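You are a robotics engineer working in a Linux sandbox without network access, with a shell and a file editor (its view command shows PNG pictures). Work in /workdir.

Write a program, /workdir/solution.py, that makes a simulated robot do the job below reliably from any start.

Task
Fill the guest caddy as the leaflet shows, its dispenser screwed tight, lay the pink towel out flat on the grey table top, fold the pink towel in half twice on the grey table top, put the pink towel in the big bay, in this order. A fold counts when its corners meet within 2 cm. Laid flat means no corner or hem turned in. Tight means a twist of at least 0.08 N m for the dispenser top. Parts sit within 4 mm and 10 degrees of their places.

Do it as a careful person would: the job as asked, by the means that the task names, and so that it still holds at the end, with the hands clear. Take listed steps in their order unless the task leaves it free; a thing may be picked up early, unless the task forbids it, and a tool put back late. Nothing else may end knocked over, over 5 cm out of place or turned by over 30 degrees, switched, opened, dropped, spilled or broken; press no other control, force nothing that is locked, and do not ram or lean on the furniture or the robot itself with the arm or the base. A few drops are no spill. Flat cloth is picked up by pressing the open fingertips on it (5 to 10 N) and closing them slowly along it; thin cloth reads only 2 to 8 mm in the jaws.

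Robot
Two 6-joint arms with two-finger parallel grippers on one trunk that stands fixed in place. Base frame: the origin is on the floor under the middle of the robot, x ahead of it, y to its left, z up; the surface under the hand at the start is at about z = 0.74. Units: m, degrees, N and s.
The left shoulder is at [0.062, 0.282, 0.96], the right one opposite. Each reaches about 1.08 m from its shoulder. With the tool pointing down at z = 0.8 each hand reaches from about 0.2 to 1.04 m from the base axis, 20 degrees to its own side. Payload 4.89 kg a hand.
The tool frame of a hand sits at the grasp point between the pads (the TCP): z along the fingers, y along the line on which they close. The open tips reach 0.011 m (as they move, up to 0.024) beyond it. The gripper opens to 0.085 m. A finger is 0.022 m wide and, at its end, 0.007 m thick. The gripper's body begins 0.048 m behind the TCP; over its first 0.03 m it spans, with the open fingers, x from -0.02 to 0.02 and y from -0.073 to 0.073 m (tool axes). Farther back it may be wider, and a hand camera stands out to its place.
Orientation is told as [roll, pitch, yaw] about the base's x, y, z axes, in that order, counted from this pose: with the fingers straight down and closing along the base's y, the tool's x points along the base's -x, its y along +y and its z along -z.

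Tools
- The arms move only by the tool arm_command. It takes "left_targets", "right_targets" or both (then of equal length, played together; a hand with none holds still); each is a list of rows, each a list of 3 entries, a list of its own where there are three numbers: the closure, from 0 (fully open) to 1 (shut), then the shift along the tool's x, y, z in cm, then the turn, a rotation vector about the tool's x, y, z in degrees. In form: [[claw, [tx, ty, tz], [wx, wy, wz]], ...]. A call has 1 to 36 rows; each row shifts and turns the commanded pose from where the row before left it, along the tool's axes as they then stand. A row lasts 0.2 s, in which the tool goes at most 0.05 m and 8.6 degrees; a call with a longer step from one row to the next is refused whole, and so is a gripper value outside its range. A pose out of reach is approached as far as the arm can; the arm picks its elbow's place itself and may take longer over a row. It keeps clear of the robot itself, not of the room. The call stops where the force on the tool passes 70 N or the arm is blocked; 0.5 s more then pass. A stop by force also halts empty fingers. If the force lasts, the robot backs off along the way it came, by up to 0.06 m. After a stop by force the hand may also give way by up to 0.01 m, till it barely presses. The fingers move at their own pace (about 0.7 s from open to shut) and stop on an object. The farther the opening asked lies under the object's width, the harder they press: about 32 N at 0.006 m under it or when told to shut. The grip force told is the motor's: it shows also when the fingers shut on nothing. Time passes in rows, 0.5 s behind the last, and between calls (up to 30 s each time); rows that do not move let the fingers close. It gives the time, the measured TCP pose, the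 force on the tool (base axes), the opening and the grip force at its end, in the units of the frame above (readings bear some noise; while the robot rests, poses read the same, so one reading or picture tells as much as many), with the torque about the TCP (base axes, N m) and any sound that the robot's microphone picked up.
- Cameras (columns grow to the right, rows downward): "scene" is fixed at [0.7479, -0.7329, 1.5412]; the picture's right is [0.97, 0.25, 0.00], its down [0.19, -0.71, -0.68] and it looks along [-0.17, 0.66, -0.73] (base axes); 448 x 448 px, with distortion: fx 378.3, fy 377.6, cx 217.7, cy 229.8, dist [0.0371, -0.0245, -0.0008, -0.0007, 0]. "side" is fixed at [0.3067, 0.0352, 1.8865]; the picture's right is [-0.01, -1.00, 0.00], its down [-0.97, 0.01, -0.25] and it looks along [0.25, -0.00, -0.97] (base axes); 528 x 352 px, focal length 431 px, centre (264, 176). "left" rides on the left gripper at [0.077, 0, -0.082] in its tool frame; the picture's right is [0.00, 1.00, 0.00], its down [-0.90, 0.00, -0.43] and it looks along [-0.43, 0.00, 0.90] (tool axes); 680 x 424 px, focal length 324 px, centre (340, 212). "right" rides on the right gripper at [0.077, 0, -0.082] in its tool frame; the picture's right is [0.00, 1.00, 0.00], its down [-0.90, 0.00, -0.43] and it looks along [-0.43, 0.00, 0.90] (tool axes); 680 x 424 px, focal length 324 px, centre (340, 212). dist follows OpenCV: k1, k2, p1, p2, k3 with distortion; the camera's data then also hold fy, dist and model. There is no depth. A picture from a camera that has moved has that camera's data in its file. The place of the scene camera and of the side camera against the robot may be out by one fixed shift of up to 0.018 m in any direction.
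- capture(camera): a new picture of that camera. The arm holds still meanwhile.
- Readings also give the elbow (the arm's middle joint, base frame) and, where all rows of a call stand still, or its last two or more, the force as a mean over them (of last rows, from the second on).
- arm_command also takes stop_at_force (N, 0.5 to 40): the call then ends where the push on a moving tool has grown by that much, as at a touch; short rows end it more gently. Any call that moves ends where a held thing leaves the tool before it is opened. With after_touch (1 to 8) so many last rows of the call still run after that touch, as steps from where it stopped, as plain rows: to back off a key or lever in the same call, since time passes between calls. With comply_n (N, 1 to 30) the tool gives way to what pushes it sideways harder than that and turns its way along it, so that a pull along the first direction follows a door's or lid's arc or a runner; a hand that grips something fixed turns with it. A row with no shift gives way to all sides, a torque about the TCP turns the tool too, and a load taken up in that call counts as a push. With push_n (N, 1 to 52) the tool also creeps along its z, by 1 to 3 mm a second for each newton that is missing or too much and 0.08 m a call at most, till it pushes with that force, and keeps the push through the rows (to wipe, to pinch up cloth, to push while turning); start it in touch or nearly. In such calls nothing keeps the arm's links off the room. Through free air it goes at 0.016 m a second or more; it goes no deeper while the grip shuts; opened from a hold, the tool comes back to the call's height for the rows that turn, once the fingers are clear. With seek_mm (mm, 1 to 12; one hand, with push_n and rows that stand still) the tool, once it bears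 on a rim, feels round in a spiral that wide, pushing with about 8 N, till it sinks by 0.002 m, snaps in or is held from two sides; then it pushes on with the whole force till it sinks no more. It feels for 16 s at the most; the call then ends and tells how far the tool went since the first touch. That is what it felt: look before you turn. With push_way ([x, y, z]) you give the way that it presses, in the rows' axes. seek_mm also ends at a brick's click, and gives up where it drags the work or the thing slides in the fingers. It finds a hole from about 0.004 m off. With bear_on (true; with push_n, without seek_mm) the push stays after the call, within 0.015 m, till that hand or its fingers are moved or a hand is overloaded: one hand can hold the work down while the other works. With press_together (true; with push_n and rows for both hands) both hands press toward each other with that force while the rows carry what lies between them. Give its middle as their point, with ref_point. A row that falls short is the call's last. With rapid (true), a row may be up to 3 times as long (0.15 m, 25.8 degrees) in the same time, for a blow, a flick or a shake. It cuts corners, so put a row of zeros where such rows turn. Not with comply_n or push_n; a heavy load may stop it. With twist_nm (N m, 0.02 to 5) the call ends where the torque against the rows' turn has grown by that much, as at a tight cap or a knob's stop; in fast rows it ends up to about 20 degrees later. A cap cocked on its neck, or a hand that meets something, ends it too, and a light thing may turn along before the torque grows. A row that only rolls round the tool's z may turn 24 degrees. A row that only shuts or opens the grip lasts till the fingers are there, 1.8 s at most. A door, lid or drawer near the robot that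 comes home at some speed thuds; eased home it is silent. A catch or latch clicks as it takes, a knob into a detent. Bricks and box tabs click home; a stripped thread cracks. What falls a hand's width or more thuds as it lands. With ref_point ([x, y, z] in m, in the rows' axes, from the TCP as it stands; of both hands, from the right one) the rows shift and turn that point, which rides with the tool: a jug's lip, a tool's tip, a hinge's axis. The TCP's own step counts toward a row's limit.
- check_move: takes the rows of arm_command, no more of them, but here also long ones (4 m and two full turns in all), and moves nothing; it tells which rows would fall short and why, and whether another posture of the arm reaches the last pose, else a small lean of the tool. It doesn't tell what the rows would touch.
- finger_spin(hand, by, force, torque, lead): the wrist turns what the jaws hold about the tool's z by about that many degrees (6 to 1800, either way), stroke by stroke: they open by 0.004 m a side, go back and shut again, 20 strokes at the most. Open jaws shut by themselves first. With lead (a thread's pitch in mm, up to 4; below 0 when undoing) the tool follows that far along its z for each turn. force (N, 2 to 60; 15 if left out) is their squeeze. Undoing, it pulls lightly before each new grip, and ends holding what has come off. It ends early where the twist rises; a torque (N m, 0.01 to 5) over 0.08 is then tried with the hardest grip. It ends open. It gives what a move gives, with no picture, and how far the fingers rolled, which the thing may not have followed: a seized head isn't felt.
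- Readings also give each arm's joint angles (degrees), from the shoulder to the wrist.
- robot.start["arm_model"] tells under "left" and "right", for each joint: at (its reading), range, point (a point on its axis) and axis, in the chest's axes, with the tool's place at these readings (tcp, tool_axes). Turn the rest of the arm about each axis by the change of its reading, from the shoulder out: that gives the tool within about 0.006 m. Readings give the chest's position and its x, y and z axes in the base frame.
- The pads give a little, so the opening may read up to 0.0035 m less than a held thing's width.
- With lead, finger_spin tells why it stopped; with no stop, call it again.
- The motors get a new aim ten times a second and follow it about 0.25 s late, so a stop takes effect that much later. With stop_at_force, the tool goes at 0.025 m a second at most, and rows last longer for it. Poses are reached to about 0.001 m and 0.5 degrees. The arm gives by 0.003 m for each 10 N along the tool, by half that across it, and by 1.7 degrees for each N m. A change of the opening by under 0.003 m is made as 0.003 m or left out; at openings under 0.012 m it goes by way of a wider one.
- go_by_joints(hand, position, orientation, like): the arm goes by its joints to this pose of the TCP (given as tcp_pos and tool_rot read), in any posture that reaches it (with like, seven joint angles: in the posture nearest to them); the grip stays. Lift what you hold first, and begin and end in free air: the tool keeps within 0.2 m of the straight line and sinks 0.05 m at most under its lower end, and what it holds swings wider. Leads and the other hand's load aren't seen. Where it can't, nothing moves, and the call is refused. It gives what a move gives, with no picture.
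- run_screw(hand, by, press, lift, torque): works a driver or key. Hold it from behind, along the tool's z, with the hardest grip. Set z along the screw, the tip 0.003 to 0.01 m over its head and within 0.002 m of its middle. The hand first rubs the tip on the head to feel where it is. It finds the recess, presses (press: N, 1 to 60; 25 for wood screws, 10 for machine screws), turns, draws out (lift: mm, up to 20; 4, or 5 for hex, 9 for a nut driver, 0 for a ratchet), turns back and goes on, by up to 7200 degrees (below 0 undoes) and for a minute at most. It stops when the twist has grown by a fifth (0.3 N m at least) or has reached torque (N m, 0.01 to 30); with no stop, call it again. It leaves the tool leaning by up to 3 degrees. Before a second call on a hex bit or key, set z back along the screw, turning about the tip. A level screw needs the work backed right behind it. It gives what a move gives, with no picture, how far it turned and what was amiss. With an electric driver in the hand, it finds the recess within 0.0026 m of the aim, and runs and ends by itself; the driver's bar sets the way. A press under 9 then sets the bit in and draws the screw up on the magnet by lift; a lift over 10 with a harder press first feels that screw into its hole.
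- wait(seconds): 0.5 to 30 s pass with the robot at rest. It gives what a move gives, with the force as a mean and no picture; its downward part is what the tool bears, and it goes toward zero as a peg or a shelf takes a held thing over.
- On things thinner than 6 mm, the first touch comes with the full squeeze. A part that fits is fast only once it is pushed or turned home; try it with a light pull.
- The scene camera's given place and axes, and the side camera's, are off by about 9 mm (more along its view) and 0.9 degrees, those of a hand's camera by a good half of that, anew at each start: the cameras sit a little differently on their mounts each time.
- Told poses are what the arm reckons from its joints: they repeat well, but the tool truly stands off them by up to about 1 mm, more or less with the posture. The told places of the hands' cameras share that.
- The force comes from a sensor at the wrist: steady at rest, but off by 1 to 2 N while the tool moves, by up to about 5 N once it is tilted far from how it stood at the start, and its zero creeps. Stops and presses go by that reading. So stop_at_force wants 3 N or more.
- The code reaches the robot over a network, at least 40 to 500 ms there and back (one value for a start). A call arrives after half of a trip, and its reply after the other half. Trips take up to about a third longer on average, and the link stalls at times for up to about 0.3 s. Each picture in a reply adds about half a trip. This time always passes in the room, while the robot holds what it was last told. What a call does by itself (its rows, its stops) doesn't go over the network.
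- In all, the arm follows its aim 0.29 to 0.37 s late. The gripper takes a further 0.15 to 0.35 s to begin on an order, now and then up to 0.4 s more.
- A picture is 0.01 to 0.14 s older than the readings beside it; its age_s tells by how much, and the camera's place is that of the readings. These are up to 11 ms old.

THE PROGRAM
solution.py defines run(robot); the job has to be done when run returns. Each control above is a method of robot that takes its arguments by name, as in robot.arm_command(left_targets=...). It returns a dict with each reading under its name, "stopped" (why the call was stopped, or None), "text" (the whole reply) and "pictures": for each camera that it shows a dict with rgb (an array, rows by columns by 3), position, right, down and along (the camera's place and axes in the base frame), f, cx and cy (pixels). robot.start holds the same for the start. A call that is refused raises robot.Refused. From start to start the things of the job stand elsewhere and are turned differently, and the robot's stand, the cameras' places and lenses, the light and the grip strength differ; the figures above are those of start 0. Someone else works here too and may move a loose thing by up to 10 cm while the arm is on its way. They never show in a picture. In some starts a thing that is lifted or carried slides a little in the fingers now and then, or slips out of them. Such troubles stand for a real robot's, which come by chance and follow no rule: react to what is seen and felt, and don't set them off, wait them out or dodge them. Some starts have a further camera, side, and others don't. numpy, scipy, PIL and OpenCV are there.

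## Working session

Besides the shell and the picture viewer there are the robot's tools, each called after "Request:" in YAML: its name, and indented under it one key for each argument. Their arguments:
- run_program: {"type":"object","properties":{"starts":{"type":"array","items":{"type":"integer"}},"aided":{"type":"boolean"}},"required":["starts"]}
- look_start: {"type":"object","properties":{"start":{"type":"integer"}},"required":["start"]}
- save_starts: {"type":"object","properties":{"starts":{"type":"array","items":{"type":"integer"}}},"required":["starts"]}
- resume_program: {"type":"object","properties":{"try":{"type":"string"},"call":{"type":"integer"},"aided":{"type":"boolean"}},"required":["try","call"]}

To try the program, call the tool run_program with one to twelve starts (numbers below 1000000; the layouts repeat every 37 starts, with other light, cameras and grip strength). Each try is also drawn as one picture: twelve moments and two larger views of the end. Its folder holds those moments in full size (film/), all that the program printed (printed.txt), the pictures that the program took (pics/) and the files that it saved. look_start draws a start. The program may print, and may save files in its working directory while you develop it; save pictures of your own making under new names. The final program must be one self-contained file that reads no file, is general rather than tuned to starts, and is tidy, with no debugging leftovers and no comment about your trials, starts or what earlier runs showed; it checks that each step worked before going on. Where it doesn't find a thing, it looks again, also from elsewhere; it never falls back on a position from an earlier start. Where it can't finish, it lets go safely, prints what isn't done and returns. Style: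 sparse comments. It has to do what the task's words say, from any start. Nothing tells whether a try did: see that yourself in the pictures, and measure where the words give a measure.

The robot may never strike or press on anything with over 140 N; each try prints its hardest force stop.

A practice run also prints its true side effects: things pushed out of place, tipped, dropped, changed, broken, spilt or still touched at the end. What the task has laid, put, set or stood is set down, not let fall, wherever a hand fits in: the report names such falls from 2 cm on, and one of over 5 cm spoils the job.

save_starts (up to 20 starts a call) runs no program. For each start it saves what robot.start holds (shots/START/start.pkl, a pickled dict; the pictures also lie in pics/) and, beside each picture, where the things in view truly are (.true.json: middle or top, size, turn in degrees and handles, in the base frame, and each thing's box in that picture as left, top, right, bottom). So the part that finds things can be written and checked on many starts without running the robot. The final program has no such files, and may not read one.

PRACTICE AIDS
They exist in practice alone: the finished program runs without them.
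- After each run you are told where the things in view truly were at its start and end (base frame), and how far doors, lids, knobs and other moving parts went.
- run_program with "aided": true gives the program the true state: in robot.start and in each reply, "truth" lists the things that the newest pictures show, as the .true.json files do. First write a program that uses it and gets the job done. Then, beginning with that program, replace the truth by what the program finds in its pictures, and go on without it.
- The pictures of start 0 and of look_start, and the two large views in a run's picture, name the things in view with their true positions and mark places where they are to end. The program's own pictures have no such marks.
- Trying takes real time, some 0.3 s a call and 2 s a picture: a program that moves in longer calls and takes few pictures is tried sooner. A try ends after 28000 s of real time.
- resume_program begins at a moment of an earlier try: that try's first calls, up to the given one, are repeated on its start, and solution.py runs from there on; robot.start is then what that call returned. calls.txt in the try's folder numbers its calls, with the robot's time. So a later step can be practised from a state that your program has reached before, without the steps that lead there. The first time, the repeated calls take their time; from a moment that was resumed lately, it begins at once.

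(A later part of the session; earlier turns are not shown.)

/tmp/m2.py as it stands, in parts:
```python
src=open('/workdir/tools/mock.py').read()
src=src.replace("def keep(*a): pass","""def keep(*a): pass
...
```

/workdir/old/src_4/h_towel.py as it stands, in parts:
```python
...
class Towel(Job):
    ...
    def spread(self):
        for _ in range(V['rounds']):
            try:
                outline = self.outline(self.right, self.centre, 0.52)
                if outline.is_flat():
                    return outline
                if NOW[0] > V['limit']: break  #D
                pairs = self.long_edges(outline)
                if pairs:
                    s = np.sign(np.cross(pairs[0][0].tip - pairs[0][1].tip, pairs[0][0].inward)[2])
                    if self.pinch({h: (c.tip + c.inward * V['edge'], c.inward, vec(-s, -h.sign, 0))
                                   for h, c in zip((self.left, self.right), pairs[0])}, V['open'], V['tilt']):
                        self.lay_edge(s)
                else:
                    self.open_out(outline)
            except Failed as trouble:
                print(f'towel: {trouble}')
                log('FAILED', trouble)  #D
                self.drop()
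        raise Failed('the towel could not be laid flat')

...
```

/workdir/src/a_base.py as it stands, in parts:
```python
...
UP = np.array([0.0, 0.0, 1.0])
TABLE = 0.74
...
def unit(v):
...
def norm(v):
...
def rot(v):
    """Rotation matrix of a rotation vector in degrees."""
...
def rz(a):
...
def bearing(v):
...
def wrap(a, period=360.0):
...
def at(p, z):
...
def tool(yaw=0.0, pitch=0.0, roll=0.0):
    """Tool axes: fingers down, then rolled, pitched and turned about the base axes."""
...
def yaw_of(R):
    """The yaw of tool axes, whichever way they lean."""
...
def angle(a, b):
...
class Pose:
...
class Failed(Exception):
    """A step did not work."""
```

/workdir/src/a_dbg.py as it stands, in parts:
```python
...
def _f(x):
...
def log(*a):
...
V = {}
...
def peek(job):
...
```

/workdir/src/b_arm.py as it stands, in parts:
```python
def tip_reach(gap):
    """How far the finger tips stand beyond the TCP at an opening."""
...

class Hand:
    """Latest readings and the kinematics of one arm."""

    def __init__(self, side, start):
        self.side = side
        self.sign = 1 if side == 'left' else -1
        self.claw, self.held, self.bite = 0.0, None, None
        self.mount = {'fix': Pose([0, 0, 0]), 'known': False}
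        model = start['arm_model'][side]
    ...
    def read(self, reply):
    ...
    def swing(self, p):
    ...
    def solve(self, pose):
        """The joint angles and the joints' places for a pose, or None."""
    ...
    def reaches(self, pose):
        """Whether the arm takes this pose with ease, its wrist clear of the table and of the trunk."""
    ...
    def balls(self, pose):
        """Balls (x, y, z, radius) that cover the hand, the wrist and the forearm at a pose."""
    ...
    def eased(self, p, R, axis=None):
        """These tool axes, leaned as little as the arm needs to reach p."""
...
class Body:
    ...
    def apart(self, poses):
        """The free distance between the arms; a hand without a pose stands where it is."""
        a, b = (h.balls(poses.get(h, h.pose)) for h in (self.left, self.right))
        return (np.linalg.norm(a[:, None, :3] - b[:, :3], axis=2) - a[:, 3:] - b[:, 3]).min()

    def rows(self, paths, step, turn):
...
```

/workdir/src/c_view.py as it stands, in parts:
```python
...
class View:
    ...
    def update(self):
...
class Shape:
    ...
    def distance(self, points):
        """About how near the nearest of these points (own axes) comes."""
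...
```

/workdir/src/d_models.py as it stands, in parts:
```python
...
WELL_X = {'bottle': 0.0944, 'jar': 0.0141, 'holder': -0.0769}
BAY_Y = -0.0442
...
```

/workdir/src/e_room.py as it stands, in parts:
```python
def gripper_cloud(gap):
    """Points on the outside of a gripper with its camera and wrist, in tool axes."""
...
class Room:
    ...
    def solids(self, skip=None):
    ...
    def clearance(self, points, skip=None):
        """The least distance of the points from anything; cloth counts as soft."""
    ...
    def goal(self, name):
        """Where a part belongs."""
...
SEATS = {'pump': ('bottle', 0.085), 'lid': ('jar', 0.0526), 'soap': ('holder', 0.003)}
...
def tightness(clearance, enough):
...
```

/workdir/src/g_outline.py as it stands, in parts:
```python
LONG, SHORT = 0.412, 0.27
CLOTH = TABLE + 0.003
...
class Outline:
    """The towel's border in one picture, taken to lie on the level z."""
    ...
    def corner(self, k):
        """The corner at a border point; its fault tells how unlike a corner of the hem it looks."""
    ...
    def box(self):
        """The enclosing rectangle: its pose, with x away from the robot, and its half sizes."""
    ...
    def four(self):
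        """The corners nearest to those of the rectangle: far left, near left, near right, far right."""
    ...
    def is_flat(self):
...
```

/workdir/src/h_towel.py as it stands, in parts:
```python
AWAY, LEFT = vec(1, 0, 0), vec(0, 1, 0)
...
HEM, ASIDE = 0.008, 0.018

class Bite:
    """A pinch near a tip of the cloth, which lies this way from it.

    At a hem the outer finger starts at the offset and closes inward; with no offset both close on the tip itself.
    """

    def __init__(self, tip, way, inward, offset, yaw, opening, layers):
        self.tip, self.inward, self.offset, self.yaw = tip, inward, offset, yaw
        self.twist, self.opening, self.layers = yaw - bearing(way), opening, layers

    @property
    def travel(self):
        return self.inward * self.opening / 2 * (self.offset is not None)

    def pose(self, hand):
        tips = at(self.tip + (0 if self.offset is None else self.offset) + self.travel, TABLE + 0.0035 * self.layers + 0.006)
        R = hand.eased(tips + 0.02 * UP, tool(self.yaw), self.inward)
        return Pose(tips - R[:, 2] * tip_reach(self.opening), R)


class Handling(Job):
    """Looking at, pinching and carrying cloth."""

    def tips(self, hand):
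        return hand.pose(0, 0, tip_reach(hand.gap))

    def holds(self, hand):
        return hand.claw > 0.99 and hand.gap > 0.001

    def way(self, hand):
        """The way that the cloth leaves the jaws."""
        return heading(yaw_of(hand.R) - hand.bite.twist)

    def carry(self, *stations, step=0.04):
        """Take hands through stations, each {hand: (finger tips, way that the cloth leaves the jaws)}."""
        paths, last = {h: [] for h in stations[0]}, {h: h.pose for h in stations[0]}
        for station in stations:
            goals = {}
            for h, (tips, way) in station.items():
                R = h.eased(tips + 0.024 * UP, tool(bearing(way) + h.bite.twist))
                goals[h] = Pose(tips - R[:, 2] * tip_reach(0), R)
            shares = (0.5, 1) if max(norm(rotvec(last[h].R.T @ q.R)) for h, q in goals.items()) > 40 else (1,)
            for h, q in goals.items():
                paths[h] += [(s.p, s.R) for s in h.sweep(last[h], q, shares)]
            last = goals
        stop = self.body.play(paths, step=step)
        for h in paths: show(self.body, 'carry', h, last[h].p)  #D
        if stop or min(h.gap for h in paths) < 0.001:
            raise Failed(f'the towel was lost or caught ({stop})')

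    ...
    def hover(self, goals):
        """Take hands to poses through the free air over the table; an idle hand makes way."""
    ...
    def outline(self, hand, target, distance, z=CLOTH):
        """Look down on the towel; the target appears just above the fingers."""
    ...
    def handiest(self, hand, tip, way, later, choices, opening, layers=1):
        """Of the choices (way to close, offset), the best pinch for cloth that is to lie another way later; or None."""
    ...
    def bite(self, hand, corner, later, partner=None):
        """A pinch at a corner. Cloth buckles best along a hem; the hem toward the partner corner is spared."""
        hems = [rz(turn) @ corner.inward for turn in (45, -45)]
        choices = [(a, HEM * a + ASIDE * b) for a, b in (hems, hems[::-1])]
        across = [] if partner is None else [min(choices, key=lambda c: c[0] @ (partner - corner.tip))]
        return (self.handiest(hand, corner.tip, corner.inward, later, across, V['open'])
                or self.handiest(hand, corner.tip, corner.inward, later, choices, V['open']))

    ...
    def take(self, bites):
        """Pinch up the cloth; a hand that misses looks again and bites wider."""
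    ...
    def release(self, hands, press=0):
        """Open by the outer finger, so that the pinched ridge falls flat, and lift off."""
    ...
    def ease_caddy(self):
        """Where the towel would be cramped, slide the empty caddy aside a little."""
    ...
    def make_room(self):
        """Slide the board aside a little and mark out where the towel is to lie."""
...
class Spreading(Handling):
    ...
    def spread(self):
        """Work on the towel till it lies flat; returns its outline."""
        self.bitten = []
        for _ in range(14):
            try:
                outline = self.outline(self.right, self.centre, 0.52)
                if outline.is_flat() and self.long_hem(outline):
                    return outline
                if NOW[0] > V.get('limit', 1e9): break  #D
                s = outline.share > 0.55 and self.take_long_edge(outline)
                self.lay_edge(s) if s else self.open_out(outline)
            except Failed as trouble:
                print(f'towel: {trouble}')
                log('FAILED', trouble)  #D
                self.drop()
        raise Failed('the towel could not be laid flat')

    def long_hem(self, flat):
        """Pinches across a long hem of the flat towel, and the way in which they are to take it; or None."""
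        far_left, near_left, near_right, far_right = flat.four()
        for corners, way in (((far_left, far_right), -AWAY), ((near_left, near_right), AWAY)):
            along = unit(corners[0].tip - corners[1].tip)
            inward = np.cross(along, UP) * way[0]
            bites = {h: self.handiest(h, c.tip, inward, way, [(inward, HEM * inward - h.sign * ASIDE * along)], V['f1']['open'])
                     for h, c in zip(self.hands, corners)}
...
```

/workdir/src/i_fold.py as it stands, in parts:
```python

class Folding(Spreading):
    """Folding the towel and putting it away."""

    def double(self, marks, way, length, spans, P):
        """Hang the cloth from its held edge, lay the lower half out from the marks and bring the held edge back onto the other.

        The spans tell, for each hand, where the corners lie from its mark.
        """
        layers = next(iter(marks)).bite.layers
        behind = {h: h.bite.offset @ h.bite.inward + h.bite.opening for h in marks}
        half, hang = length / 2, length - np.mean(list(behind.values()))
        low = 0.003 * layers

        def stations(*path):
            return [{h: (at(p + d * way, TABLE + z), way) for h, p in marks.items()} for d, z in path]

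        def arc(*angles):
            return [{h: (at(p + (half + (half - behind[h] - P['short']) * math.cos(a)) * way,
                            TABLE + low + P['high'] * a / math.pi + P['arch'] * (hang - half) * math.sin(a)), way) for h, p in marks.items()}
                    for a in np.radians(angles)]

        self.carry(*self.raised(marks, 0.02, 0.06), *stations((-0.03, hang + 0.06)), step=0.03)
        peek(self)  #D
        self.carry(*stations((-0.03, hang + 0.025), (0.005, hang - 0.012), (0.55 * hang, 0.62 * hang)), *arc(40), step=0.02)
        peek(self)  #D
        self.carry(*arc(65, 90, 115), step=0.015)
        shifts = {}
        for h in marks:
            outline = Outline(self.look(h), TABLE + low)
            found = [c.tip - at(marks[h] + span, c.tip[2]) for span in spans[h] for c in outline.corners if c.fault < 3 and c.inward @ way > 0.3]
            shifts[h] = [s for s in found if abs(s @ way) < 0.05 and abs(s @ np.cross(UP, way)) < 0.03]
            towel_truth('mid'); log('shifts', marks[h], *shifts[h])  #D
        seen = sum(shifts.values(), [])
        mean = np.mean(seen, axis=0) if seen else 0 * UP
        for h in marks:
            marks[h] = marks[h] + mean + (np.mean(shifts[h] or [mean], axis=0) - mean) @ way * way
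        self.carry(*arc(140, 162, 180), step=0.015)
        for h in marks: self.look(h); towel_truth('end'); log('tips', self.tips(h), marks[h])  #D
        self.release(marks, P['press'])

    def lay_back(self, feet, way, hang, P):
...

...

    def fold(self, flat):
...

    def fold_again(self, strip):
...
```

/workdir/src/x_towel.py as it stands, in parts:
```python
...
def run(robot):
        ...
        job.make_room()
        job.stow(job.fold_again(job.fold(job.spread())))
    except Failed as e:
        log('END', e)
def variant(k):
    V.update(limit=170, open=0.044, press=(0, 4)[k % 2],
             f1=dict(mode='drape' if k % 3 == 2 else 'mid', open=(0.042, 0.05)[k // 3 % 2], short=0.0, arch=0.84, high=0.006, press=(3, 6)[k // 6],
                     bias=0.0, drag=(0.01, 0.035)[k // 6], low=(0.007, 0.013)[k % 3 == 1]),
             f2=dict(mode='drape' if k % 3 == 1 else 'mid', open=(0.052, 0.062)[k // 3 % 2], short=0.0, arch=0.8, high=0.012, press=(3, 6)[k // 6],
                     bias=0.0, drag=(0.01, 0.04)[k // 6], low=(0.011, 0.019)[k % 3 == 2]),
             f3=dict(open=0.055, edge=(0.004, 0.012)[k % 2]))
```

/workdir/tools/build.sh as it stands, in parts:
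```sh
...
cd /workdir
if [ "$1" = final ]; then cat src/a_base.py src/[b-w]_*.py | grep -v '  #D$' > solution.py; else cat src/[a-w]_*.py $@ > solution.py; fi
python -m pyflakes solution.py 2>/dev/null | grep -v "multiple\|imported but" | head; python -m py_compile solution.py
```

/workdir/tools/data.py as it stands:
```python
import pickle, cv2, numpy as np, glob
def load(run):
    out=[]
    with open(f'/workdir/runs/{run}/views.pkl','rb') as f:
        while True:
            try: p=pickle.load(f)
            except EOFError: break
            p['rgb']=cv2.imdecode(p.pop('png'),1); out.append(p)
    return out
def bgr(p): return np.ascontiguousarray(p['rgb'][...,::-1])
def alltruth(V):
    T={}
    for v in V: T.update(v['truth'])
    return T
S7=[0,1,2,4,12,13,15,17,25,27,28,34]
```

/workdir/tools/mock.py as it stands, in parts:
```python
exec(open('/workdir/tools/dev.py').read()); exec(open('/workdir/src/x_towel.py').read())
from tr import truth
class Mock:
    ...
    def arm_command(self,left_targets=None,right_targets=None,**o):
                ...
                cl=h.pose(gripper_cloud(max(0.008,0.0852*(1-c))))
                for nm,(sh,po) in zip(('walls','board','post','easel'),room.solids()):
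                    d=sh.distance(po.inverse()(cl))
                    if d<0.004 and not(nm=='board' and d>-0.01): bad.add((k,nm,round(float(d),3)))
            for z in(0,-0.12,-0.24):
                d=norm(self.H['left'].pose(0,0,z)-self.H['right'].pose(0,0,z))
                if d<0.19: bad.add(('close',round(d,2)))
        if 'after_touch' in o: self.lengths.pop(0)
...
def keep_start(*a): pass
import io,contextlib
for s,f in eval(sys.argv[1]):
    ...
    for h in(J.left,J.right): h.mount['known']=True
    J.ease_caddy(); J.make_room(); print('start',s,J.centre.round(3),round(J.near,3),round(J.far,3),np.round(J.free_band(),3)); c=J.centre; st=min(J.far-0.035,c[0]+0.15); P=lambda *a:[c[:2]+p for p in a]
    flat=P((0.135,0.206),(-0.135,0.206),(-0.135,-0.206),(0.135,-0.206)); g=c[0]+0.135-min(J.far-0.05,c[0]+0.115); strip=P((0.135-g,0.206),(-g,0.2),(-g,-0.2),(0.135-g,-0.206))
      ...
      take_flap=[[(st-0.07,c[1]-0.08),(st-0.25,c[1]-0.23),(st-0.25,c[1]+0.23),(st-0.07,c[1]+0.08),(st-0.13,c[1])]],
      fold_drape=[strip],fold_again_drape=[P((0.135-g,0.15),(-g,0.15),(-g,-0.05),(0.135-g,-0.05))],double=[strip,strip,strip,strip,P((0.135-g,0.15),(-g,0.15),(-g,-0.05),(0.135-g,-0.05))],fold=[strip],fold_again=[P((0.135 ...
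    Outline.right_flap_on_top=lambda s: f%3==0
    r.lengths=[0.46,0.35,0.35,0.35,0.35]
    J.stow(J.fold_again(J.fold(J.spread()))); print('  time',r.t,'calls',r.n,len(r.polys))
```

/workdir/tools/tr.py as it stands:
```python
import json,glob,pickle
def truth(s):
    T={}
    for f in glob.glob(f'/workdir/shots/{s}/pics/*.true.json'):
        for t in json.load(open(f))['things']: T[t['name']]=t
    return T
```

View /workdir/v/m.png

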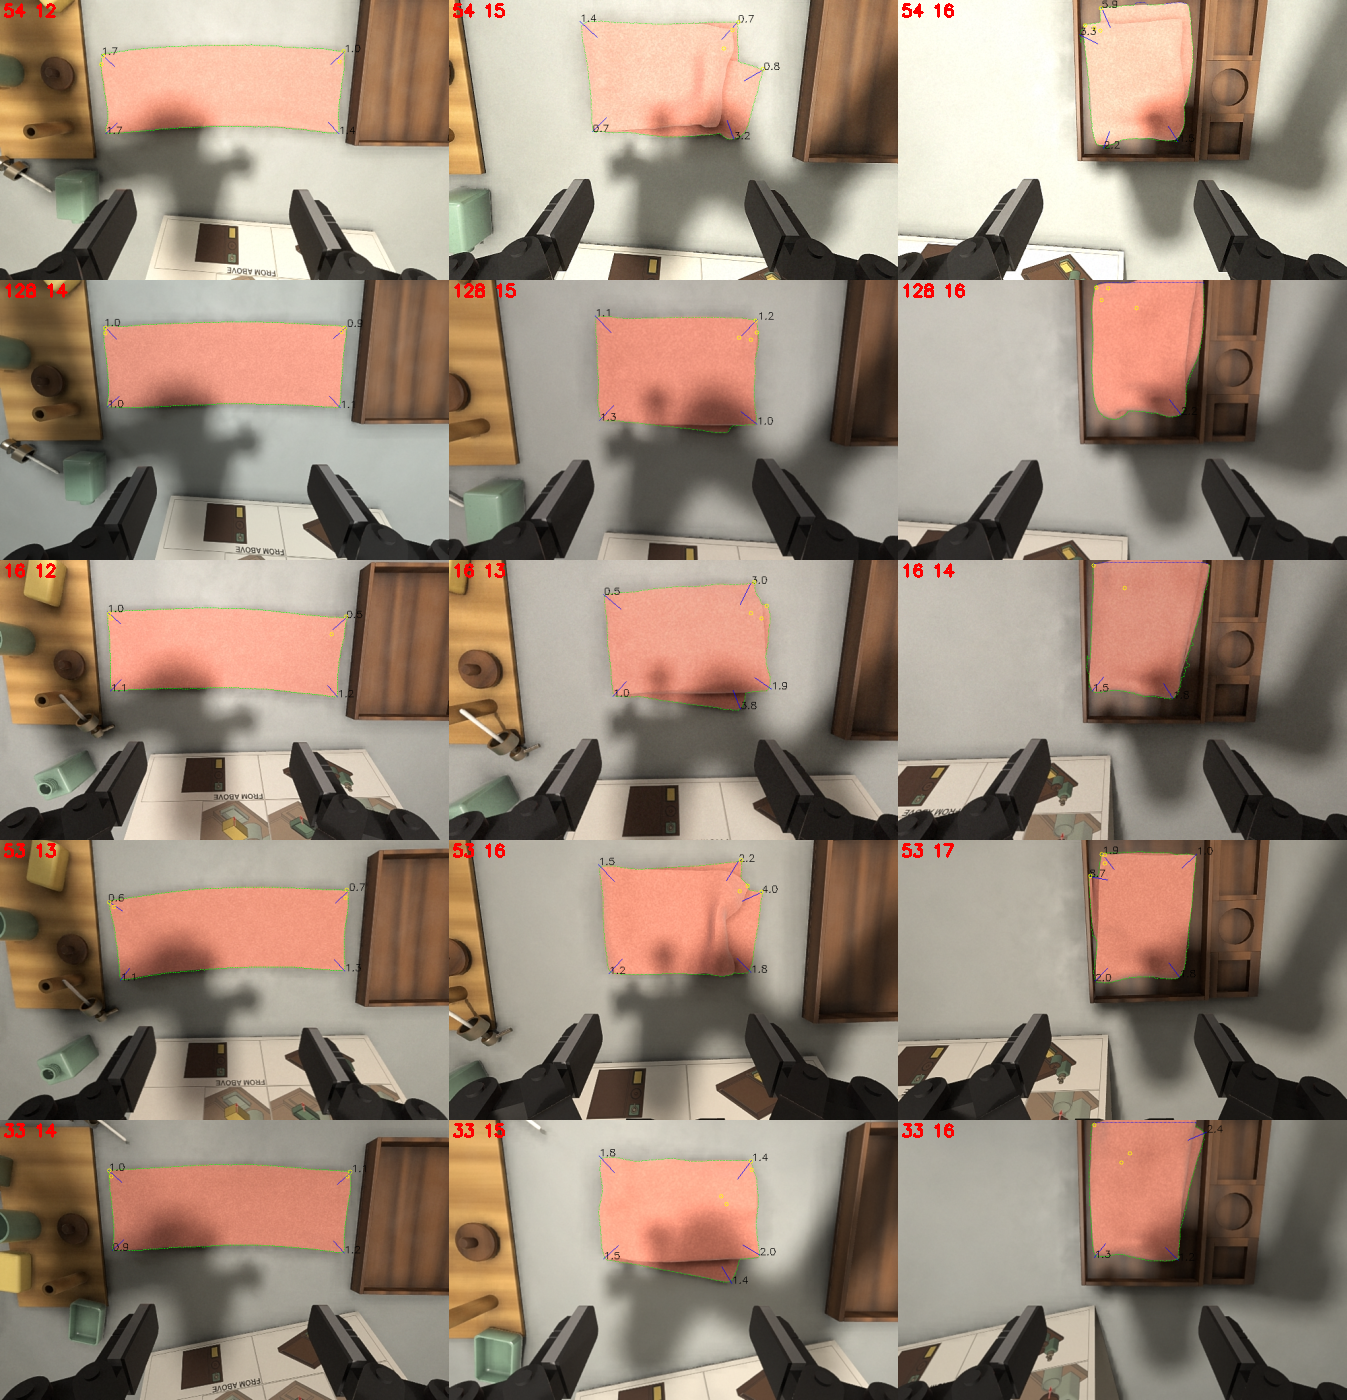

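```bash
cd /workdir; cp -r src old/src_7; python - <<'E'
p='src/h_towel.py'; s=open(p).read()
a=s.index('class Bite'); b=s.index('class Handling')
s=s[:a]+'''class Bite:
    """A pinch near a tip of the cloth, which lies this way from it.

    At a hem the outer finger starts at the offset and closes inward; with no offset both close on the tip itself.
    """

    def __init__(self, tip, way, inward, offset, yaw, opening, layers=1, lean=0):
        self.tip, self.inward, self.offset, self.yaw, self.lean = tip, inward, offset, yaw, lean
        self.twist, self.opening, self.layers = yaw - bearing(way), opening, layers

    @property
    def travel(self):
        return self.inward * self.opening / 2 * (self.offset is not None)

    @property
    def place(self):
        """Where the jaws will meet."""
        return self.tip + (0 if self.offset is None else self.offset) + 2 * self.travel

    def pose(self, hand):
        tips = at(self.place - self.travel, TABLE + 0.0035 * self.layers + 0.006 + abs(self.lean) / 6000)
        R = hand.eased(tips + 0.02 * UP, rot(self.inward * self.lean) @ tool(self.yaw), self.inward)
        return Pose(tips - R[:, 2] * tip_reach(self.opening), R)

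    def carried(self, hand, tips, way):
        """The tool's pose when the cloth leaves the jaws this way."""
        R = rot(way * self.lean) @ tool(bearing(way) + self.twist)
        R = hand.eased(tips - R[:, 2] * tip_reach(0), R)
        return Pose(tips + abs(self.lean) / 6000 * UP - R[:, 2] * tip_reach(0), R)


'''+s[b:]
s=s.replace('''            goals = {}
            for h, (tips, way) in station.items():
                R = h.eased(tips + 0.024 * UP, tool(bearing(way) + h.bite.twist))
                goals[h] = Pose(tips - R[:, 2] * tip_reach(0), R)
''','''            goals = {h: h.bite.carried(h, *place) for h, place in station.items()}
''')
s=s.replace('''the hem toward the partner corner is spared."""''','''if possible, that toward a partner corner."""''')
s=s.replace('''        across = [] if partner is None else [min(choices, key=lambda c: c[0] @ (partner - corner.tip))]
        return (self.handiest(hand, corner.tip, corner.inward, later, across, V['open'])''','''        first = [] if partner is None else [max(choices, key=lambda c: c[0] @ (partner - corner.tip))]
        return (self.handiest(hand, corner.tip, corner.inward, later, first, V['open'])''')
s=s.replace("if outline.is_flat() and self.long_hem(outline):","if outline.is_flat():")
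s=s[:s.index('\n    def long_hem')]
open(p,'w').write(s)
open('src/i_fold.py','w').write('''

class Folding(Spreading):
    """Folding the towel and putting it away, with both hands on a fold."""

    def pair(self, ends, way, offset, opening, layers, stations):
        """Pinches for the hands at two places, in which the arms manage the stations (middle, way) together."""
        best = (99, None)
        for order in (ends, ends[::-1]):
            choices = []
            for h, p, q in zip(self.hands, order, order[::-1]):
                choices.append([])
                for side, lean in itertools.product((90, -90), (0, 12, 24, 34, -12, -24)):
                    bite = Bite(p, way, way, offset, bearing(way) + side, opening, layers, lean * np.sign(np.cross(way, UP) @ (p - q)))
                    try:
                        poses = [bite.pose(h)] + [bite.carried(h, m + rz(bearing(w) - bearing(way)) @ (p - q) / 2, w) for m, w in stations]
                    except Failed:
                        continue
                    rolls = [wrap(yaw_of(q.R) - h.swing(q(0, 0, -0.24))) for q in poses]
                    clouds = [q(gripper_cloud(gap)) for q, gap in zip(poses, [opening] + [0.01] * (len(poses) - 2) + [opening])]
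                    room = min(self.room.clearance(c[c[:, 2] > TABLE + 0.033]) for c in clouds)
                    if np.abs(np.diff(rolls)).max() < 120 and room > 0.002:
                        cost = max(angle(q.R[:, 2], -UP) for q in poses) ** 2 / 500 + (max(np.abs(rolls)) / 170) ** 2 + tightness(room, 0.012)
                        choices[-1].append((bite, cost, np.array([h.balls(q) for q in poses])))
            for (a, first, one), (b, second, other) in itertools.product(*choices):
                apart = min(distance(*balls) for balls in zip(one, other))
                cost = first + second + tightness(apart - 0.018, 0.03)
                if apart > 0.02 and cost < best[0]:
                    best = (cost, {self.left: a, self.right: b})
                    note = (apart, order is ends)  #D
        if not best[1]:
            raise Failed('the hands cannot take the towel together')
        log('pair', best[0], *note, *['%.0f/%.0f' % (wrap(b.yaw), b.lean) for b in best[1].values()])  #D
        return best[1]

    def shift(self, ends, way, offset, opening, layers, lifting, laying):
        """Pinch the cloth at both ends of a line and take that line through stations (middle, way) that end on a surface."""
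        self.take(self.pair(ends, way, offset, opening, layers, lifting[1:] + laying[::3] + laying[-1:]))
        span = (self.tips(self.left) - self.tips(self.right)) * (1, 1, 0)
        span += V['taut'] * unit(span)
        for stations, step in ((lifting, 0.025), (laying, 0.014)):
            self.carry(*[{h: (m + h.sign * rz(bearing(w) - bearing(way)) @ span / 2, w) for h in self.hands} for m, w in stations], step=step)
            peek(self)  #D
        self.release(self.hands)
        self.hover({})

    def halve(self, outline, way, length, layers, P):
        """Lift the cloth by its middle line and lay both halves down together, their hems trailing this way."""
        tips = sorted((c.tip for c in outline.four()), key=lambda p: (p - outline.middle) @ np.cross(UP, way))
        ends = [(tips[0] + tips[1]) / 2, (tips[2] + tips[3]) / 2]
        along = unit(ends[1] - ends[0])
        way, level = np.cross(along, UP), way
        ends = [p + s * ASIDE * along + P['bias'] * way for p, s in zip(ends, (1, -1))]
        middle, hang, drag = at(sum(ends) / 2, TABLE), length / 2 - 0.012, P['drag']
        foot = self.centre + (length / 4 + drag) * level
        lifting = [(middle + z * UP, way) for z in (0.025, 0.07, hang + 0.035)] + [(foot + 0.03 * level + (hang + 0.025) * UP, level)]
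        path = ((-0.025, hang + 0.01), (0, hang - 0.002), (0.7 * drag, hang - 0.012), (0.7 * drag + 0.35 * hang, 0.8 * hang),
                (0.7 * drag + 0.7 * hang, 0.48 * hang), (0.7 * drag + 0.93 * hang, 0.17 * hang), (0.8 * drag + hang, P['low'] + 0.002), (drag + hang, P['low']))
        self.shift(ends, way, None, P['open'], layers, lifting, [(foot - d * level + z * UP, level) for d, z in path])
        return self.outline(self.right, self.centre, 0.36, CLOTH + 0.003 * layers)

    def stow(self, packet, level):
        """Lift the packet by its back, turn it, and draw it over the caddy's wall into the bay."""
        room, (pose, half), P = self.room, packet.box(), V['f3']
        way, turned = pose.R[:, 0] * level[0], -room.caddy.R[:, 1]
        back = at(pose.p - half[0] * way, TABLE)
        ends = [back + s * (half[1] - ASIDE - 0.008) * pose.R[:, 1] for s in (1, -1)]
        hang = 2 * half[0] - P['edge'] - P['open'] + 0.008
        middle, wall = back + (P['edge'] + P['open']) * way, room.caddy(0, -0.1335, 0)
        high, above = (hang + 0.035) * UP, wall + 0.06 * turned
        lifting = [(middle + 0.025 * UP, way), (middle + 0.02 * way + 0.07 * UP, way), (middle + 0.04 * way + high, way)]
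        lifting += [((1 - t) * (middle + 0.04 * way) + t * above + high, rz(t * wrap(bearing(turned) - bearing(way))) @ way) for t in (0.33, 0.67, 1)]
        path = ((-0.03, hang + 0.014), (0.015, hang + 0.012), (0.55 * hang, 0.02 + 0.65 * hang), (hang, 0.045), (hang + P['in'] - 0.004, 0.028), (hang + P['in'], P['low']))
        self.shift(ends, way, P['edge'] * way, P['open'], 4, lifting, [(wall - d * turned + z * UP, turned) for d, z in path])
        return self.outline(self.left, room.caddy(0.0, BAY_Y - 0.02, 0), 0.36, CLOTH + 0.012)

    def finish(self):
        flat = self.spread()
        piece = self.halve(flat, V['f1']['way'] * LEFT, LONG, 1, V['f1'])
        packet = self.halve(piece, V['f2']['way'] * AWAY, SHORT, 2, V['f2'])
        self.stow(packet, V['f2']['way'] * AWAY)
''')
p='src/b_arm.py'; s=open(p).read()
s=s.replace('''        a, b = (h.balls(poses.get(h, h.pose)) for h in (self.left, self.right))
        return (np.linalg.norm(a[:, None, :3] - b[:, :3], axis=2) - a[:, 3:] - b[:, 3]).min()
''','''        return distance(*(h.balls(poses.get(h, h.pose)) for h in (self.left, self.right)))
''')
s=s.replace('''class Hand:''','''def distance(a, b):
    """The free distance between two sets of balls."""
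    return (np.linalg.norm(a[:, None, :3] - b[:, :3], axis=2) - a[:, 3:] - b[:, 3]).min()


class Hand:''')
open(p,'w').write(s)
p='src/a_base.py'; s=open(p).read(); open(p,'w').write('import itertools\n'+s)
p='src/x_towel.py'; s=open(p).read()
s=s.replace("job.stow(job.fold_again(job.fold(job.spread())))","job.finish()")
s=s[:s.index('def variant')]+'''def variant(k):
    V.update(limit=185, open=0.044, press=(0, 4)[k % 2], taut=(0.0, 0.005)[k // 6],
             f1=dict(way=(1, -1)[k % 2], open=(0.042, 0.05)[k // 2 % 2], bias=0.0035, drag=(0.03, 0.06)[k // 3 % 2], low=0.007),
             f2=dict(way=(-1, 1)[k // 6], open=(0.05, 0.06)[k // 2 % 2], bias=0.005, drag=(0.025, 0.05)[k // 3 % 2], low=(0.01, 0.014)[k % 2]),
             f3={'open': (0.05, 0.06)[k // 2 % 2], 'edge': 0.004, 'in': (0.02, 0.03)[k % 2], 'low': 0.022})
'''
open(p,'w').write(s)
p='tools/mock.py'; s=open(p).read()
s=s.replace("if d<0.19: bad","if d<0.14: bad").replace("if d<0.004 and not(nm=='board' and d>-0.01)","if self.n>8 and d<0.003 and not(nm=='board' and d>-0.01)").replace("zip(('walls','board','post','easel'),room.solids())","zip(('walls','board','post','easel')+tuple(room.parts),room.solids())")
s=s.replace("J.ease_caddy(); J.make_room();","J.ease_caddy(); J.make_room(); room.parts.update({n:room.goal(n) for n in WELL_X}); room.parts.update({n:room.goal(n)@Pose([0,0,0],rz(180)) for n in SEATS});")
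a=s.index("      double="); b=s.index("    Outline.right")
s=s[:a]+"      halve=[P((0.135,0.105),(-0.135,0.105),(-0.135,-0.105),(0.135,-0.105)),P((0.073,0.108),(-0.073,0.108),(-0.073,-0.108),(0.073,-0.108))],stow=[P((0.135,0.5),(0,0.5),(0,0.3),(0.135,0.3))])\n"+s[b:]
s=s.replace("    J.stow(J.fold_again(J.fold(J.spread())));","    if len(sys.argv)>2: r.polys['spread']=[flat]\n    try: J.finish()\n    except Failed as e: print('  FAILED',e,[f.name for f in traceback.extract_tb(e.__traceback__)])\n   ")
s=s.replace("import io,contextlib","import io,contextlib,traceback\ndef log(*a):\n    if a[0]=='pair': print('   ',*[_f(x) for x in a])")
open(p,'w').write(s)
E
tools/build.sh src/x_towel.py; time python /tmp/m2.py "[(9,0),(9,7),(14,1),(14,6),(16,0),(16,7),(3,1),(3,6),(0,0),(0,7),(15,1),(15,6),(33,0),(33,7)]" f 2>&1 | cut -c1-220 | awk '/^apart/{n++; if(n>3) next} /^start/{n=0} {print}'
```

```text
  call 3 [('left', 'walls', -0.001), ('left', 'walls', -0.002), ('left', 'walls', -0.003)] 4
  call 4 [('left', 'walls', -0.001)] 1
start 9 [ 0.373 -0.16   0.74 ] 0.215 0.553 [-0.395  0.075]
Traceback (most recent call last):
  File "/tmp/m2.py", line 14, in <module>
    exec(src)
    ~~~~^^^^^
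  File "<string>", line 73, in <module>
AttributeError: 'Whole' object has no attribute 'fold_again'Traceback (most recent call last):
  File "<stdin>", line 155, in <module>
ValueError: substring not found

real	0m1.368s
user	0m1.264s
sys	0m0.125s
```

```bash
cd /workdir; python - <<'E'
p='tools/mock.py'; s=open(p).read()
s=s.replace("if d<0.19: bad","if d<0.14: bad").replace("if d<0.004 and not(nm=='board' and d>-0.01)","if self.n>8 and d<0.003 and not(nm=='board' and d>-0.01)").replace("zip(('walls','board','post','easel'),room.solids())","zip(('walls','board','post','easel')+tuple(room.parts),room.solids())")
s=s.replace("J.ease_caddy(); J.make_room();","J.ease_caddy(); J.make_room(); room.parts.update({n:room.goal(n) for n in WELL_X}); room.parts.update({n:room.goal(n)@Pose([0,0,0],rz(180)) for n in SEATS});")
a=s.index("      fold_drape="); b=s.index("    Outline.right")
s=s[:a]+"      halve=[P((0.135,0.105),(-0.135,0.105),(-0.135,-0.105),(0.135,-0.105)),P((0.073,0.108),(-0.073,0.108),(-0.073,-0.108),(0.073,-0.108))],stow=[P((0.135,0.5),(0,0.5),(0,0.3),(0.135,0.3))])\n"+s[b:]
s=s.replace("    J.stow(J.fold_again(J.fold(J.spread())));","    if len(sys.argv)>2: r.polys['spread']=[flat]\n    try: J.finish()\n    except Failed as e: print('  FAILED',e,[f.name for f in traceback.extract_tb(e.__traceback__)])\n   ")
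s=s.replace("import io,contextlib","import io,contextlib,traceback\ndef log(*a):\n    if a[0]=='pair': print('   ',*[_f(x) for x in a])")
open(p,'w').write(s)
E
time python /tmp/m2.py "[(9,0),(9,7),(14,1),(14,6),(16,0),(16,7),(3,1),(3,6),(0,0),(0,7),(15,1),(15,6),(33,0),(33,7)]" f 2>&1 | cut -c1-220 | awk '/^apart/{n++; if(n>3) next} /^start/{n=0} {print}'
```

```text
start 9 [ 0.373 -0.16   0.74 ] 0.215 0.553 [-0.395  0.075]
    pair 0.445 0.074 False -0/-0 -0/12
    pair 0.365 0.053 True -90/0 90/-0
    pair 0.935 0.063 True -90/12 -90/-12
  call 34 [('left', 'reach', (0.31, 0.22, 0.79), 0), ('left', 'reach', (0.31, 0.23, 0.8), 0), ('left', 'reach', (0.31, 0.23, 0.81), 0)] 3
  time 117.99999999999999 calls 36 5
start 9 [ 0.373 -0.16   0.74 ] 0.215 0.553 [-0.395  0.075]
    pair 0.693 0.054 False -0/-12 -0/0
    pair 0.402 0.053 False -90/-0 90/0
  call 25 [('right', 'reach', (0.26, -0.25, 0.79), 90), ('right', 'reach', (0.26, -0.25, 0.81), 90), ('right', 'reach', (0.27, -0.25, 0.78), 90)] 3
    pair 1.593 0.058 True 90/-12 90/12
  call 34 [('left', 'bottle', -0.002), ('left', 'bottle', -0.003), ('left', 'bottle', 0.002)] 7
  time 118.0 calls 36 5
start 14 [ 0.444 -0.16   0.74 ] 0.215 0.624 [-0.395  0.075]
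    pair 0.545 0.041 False -0/-0 -0/0
    pair 0.422 0.053 True -90/0 90/-0
    pair 0.898 0.063 True -90/12 -90/-12
  call 34 [('left', 'reach', (0.31, 0.22, 0.79), 0), ('left', 'reach', (0.31, 0.23, 0.79), 0), ('left', 'reach', (0.31, 0.24, 0.8), 0)] 12
  time 116.99999999999999 calls 36 5
start 14 [ 0.444 -0.16   0.74 ] 0.215 0.624 [-0.395  0.075]
    pair 0.373 0.087 True -0/12 -0/-0
  call 16 [('left', 'reach', (0.57, -0.3, 0.78), 0), ('left', 'reach', (0.57, -0.3, 0.8), 0), ('left', 'reach', (0.57, -0.3, 0.82), 0)] 4
  call 17 [('left', 'reach', (0.56, -0.26, 0.97), 0), ('left', 'reach', (0.57, -0.3, 0.88), 0), ('left', 'reach', (0.57, -0.3, 0.92), 0)] 4
    pair 0.455 0.053 False -90/-0 90/0
    pair 1.542 0.058 True 90/-12 90/12
  time 118.99999999999999 calls 36 5
start 16 [ 0.46 -0.16  0.74] 0.265 0.64 [-0.395  0.075]
    pair 0.371 0.087 True -0/12 -0/-0
  call 16 [('left', 'reach', (0.58, -0.29, 0.78), 0), ('left', 'reach', (0.58, -0.29, 0.8), 0), ('left', 'reach', (0.58, -0.29, 0.82), 0)] 4
  call 17 [('left', 'reach', (0.57, -0.25, 0.97), 0), ('left', 'reach', (0.58, -0.29, 0.88), 0), ('left', 'reach', (0.58, -0.29, 0.92), 0)] 4
    pair 0.397 0.053 True -90/0 90/-0
    pair 0.972 0.063 True -90/12 -90/-12
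  time 118.19999999999999 calls 36 5
start 16 [ 0.46 -0.16  0.74] 0.265 0.64 [-0.395  0.075]
    pair 0.590 0.040 False -0/-0 -0/0
    pair 0.429 0.053 False -90/-0 90/0
    pair 1.422 0.058 True 90/-12 90/12
  call 34 [('left', 'bottle', -0.002), ('left', 'bottle', -0.003), ('left', 'bottle', 0.002)] 7
  time 118.4 calls 36 5
start 3 [ 0.484 -0.06   0.74 ] 0.265 0.664 [-0.295  0.175]
    pair 0.409 0.083 False -0/-12 -0/0
    pair 0.364 0.053 True -90/0 90/-0
    pair 1.133 0.041 True -90/12 -90/-12
  call 34 [('left', 'walls', -0.0), ('right', 'bottle', -0.002), ('right', 'bottle', -0.003)] 12
  call 35 [('right', 'reach', (0.53, 0.29, 0.97), 0), ('right', 'reach', (0.53, 0.34, 0.89), 0), ('right', 'reach', (0.53, 0.34, 0.93), 0)] 4
  time 117.39999999999999 calls 36 5
start 3 [ 0.484 -0.06   0.74 ] 0.265 0.664 [-0.295  0.175]
    pair 0.407 0.079 True -0/12 -0/-0
    pair 0.396 0.053 False -90/-0 90/0
    pair 1.586 0.056 True 90/-12 90/12
  time 119.2 calls 36 5
start 0 [ 0.542 -0.16   0.74 ] 0.315 0.769 [-0.395  0.075]
    pair 0.366 0.069 True -0/12 -0/-0
  call 10 [('left', 'reach', (0.66, -0.16, 0.97), 0)] 1
  call 16 [('left', 'reach', (0.66, -0.29, 0.82), -1), ('left', 'reach', (0.66, -0.29, 0.83), -1)] 2
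  call 17 [('left', 'reach', (0.66, -0.29, 0.88), -1), ('left', 'reach', (0.66, -0.29, 0.92), -1), ('left', 'reach', (0.66, -0.29, 0.97), -1)] 3
    pair 0.383 0.053 True -90/0 90/-0
    pair 1.001 0.063 True -90/12 -90/-12
  time 118.19999999999999 calls 36 5
start 0 [ 0.542 -0.16   0.74 ] 0.315 0.769 [-0.395  0.075]
    pair 1.525 0.040 False -0/12 -0/12
    pair 0.408 0.053 False -90/-0 90/0
    pair 1.373 0.058 True 90/-12 90/12
  call 34 [('left', 'bottle', -0.002), ('left', 'bottle', -0.003), ('left', 'bottle', 0.002)] 7
  time 118.4 calls 36 5
start 15 [ 0.594 -0.11   0.74 ] 0.415 0.774 [-0.344  0.125]
    pair 1.058 0.037 True -0/12 -0/-12
    pair 0.445 0.053 True -90/0 90/-0
    pair 1.079 0.043 True -90/12 -90/-12
  call 34 [('left', 'walls', -0.002), ('right', 'reach', (0.68, 0.28, 0.79), 1), ('right', 'reach', (0.68, 0.28, 0.8), 1)] 7
  call 35 [('right', 'reach', (0.67, 0.24, 0.97), 1), ('right', 'reach', (0.68, 0.29, 0.89), 1), ('right', 'reach', (0.68, 0.29, 0.93), 1)] 4
  time 118.0 calls 36 5
start 15 [ 0.594 -0.11   0.74 ] 0.415 0.774 [-0.344  0.125]
    pair 0.338 0.057 True -0/12 -0/-0
  call 10 [('left', 'reach', (0.72, -0.11, 0.97), 0)] 1
  call 16 [('left', 'reach', (0.71, -0.24, 0.79), -1), ('left', 'reach', (0.71, -0.25, 0.8), -1), ('left', 'reach', (0.71, -0.25, 0.82), -1)] 4
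  call 17 [('left', 'reach', (0.71, -0.2, 0.97), -1), ('left', 'reach', (0.71, -0.25, 0.88), -1), ('left', 'reach', (0.71, -0.25, 0.92), -1)] 4
    pair 0.471 0.053 False -90/-0 90/0
    pair 1.374 0.056 True 90/-12 90/12
  time 119.6 calls 36 5
start 33 [ 0.586 -0.111  0.74 ] 0.415 0.766 [-0.346  0.124]
    pair 0.341 0.058 True -0/12 -0/-0
  call 10 [('left', 'reach', (0.71, -0.11, 0.97), 0)] 1
  call 16 [('left', 'reach', (0.7, -0.24, 0.83), -1)] 1
  call 17 [('left', 'reach', (0.7, -0.24, 0.88), -1), ('left', 'reach', (0.7, -0.24, 0.92), -1), ('left', 'reach', (0.7, -0.24, 0.97), -1)] 3
    pair 0.452 0.053 True -90/0 90/-0
    pair 1.036 0.043 True -90/12 -90/-12
  call 34 [('right', 'reach', (0.68, 0.27, 0.81), 1), ('right', 'reach', (0.68, 0.27, 0.83), 1), ('right', 'reach', (0.68, 0.28, 0.85), 1)] 3
  call 35 [('right', 'reach', (0.67, 0.23, 0.97), 1), ('right', 'reach', (0.68, 0.28, 0.89), 1), ('right', 'reach', (0.68, 0.28, 0.93), 1)] 4
  time 118.39999999999999 calls 36 5
start 33 [ 0.586 -0.111  0.74 ] 0.415 0.766 [-0.346  0.124]
    pair 1.065 0.037 True -0/12 -0/-12
    pair 0.478 0.053 False -90/-0 90/0
    pair 1.440 0.056 True 90/-12 90/12
  call 34 [('left', 'bottle', -0.002), ('left', 'bottle', -0.003), ('left', 'bottle', 0.002)] 7
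  time 118.4 calls 36 5
real	2m2.412s
user	2m2.126s
sys	0m0.351s
```

```bash
cd /workdir; cat > /tmp/t1.py <<'E'
exec(open('/workdir/tools/dev.py').read())
start=pickle.load(open('shots/14/start.pkl','rb'))
L,R_=Hand('left',start),Hand('right',start); print(L.limits.tolist(),L.points.round(3).tolist())
for h,p,pitch in ((L,(0.57,-0.3,0.78),-12),(L,(0.57,-0.3,0.78),12),(L,(0.66,-0.16,0.97),-12),(L,(0.66,-0.16,0.97),0),(R_,(0.68,0.28,0.79),-12),(R_,(0.68,0.28,0.79),0),(L,(0.31,0.22,0.79),12),(L,(0.31,0.22,0.79),0),(L,(0.31,0.22,0.79),-12)):
    q=Pose(p,tool(0,pitch)); s=h.solve(q); print(h.side,p,pitch,q(0,0,-0.24).round(2),h.reaches(q),s and s[0].round(0), s and s[1][2:].round(2).tolist())
E
python /tmp/t1.py
```

```text
[[-170.0, 170.0], [-95.0, 112.0], [2.0, 164.0], [-66.0, 273.0], [-170.0, 170.0], [-175.0, 175.0]] [[0.06, 0.42, 0.96], [0.066, 0.282, 0.96], [0.185, 0.418, 1.366], [0.561, 0.434, 1.255], [0.566, 0.307, 1.255], [0.666, 0.311, 1.155]]
left (0.57, -0.3, 0.78) -12 [ 0.52 -0.3   1.01] True [ 48.  64.  48. 120.  99.  48.] [[0.31, 0.13, 1.15], [0.55, -0.14, 1.0], [0.45, -0.23, 1.0], [0.54, -0.3, 0.92]]
left (0.57, -0.3, 0.78) 12 [ 0.62 -0.3   1.01] False [44. 76. 19. 86. 82. 43.] [[0.35, 0.13, 1.06], [0.64, -0.14, 1.03], [0.55, -0.23, 1.03], [0.6, -0.3, 0.92]]
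left (0.66, -0.16, 0.97) -12 [ 0.61 -0.16  1.2 ] True [ 37.  45.  55. 110.  97.  36.] [[0.3, 0.23, 1.26], [0.61, 0.0, 1.19], [0.53, -0.1, 1.19], [0.63, -0.16, 1.11]]
left (0.66, -0.16, 0.97) 0 [ 0.66 -0.16  1.21] True [35. 51. 41. 92. 90. 35.] [[0.33, 0.23, 1.23], [0.65, 0.0, 1.21], [0.58, -0.1, 1.21], [0.66, -0.16, 1.11]]
right (0.68, 0.28, 0.79) -12 [0.63 0.28 1.02] True [ 42.  74.  26. 109.  98.  42.] [[0.36, -0.14, 1.08], [0.64, 0.12, 1.01], [0.56, 0.21, 1.01], [0.65, 0.28, 0.93]]
right (0.68, 0.28, 0.79) 0 [0.68 0.28 1.03] False None None
left (0.31, 0.22, 0.79) 12 [0.36 0.22 1.02] True [ 12.   5. 144. 137.  88.  12.] [[0.09, 0.41, 1.38], [0.29, 0.36, 1.05], [0.26, 0.24, 1.05], [0.34, 0.22, 0.93]]
left (0.31, 0.22, 0.79) 0 [0.31 0.22 1.03] True [ 14.   3. 152. 154.  90.  14.] [[0.08, 0.41, 1.38], [0.24, 0.37, 1.03], [0.21, 0.24, 1.03], [0.31, 0.22, 0.93]]
left (0.31, 0.22, 0.79) -12 [0.26 0.22 1.02] False [ 17.   5. 158. 175.  93.  16.] [[0.1, 0.4, 1.38], [0.2, 0.37, 1.01], [0.17, 0.25, 1.01], [0.28, 0.22, 0.93]]
```

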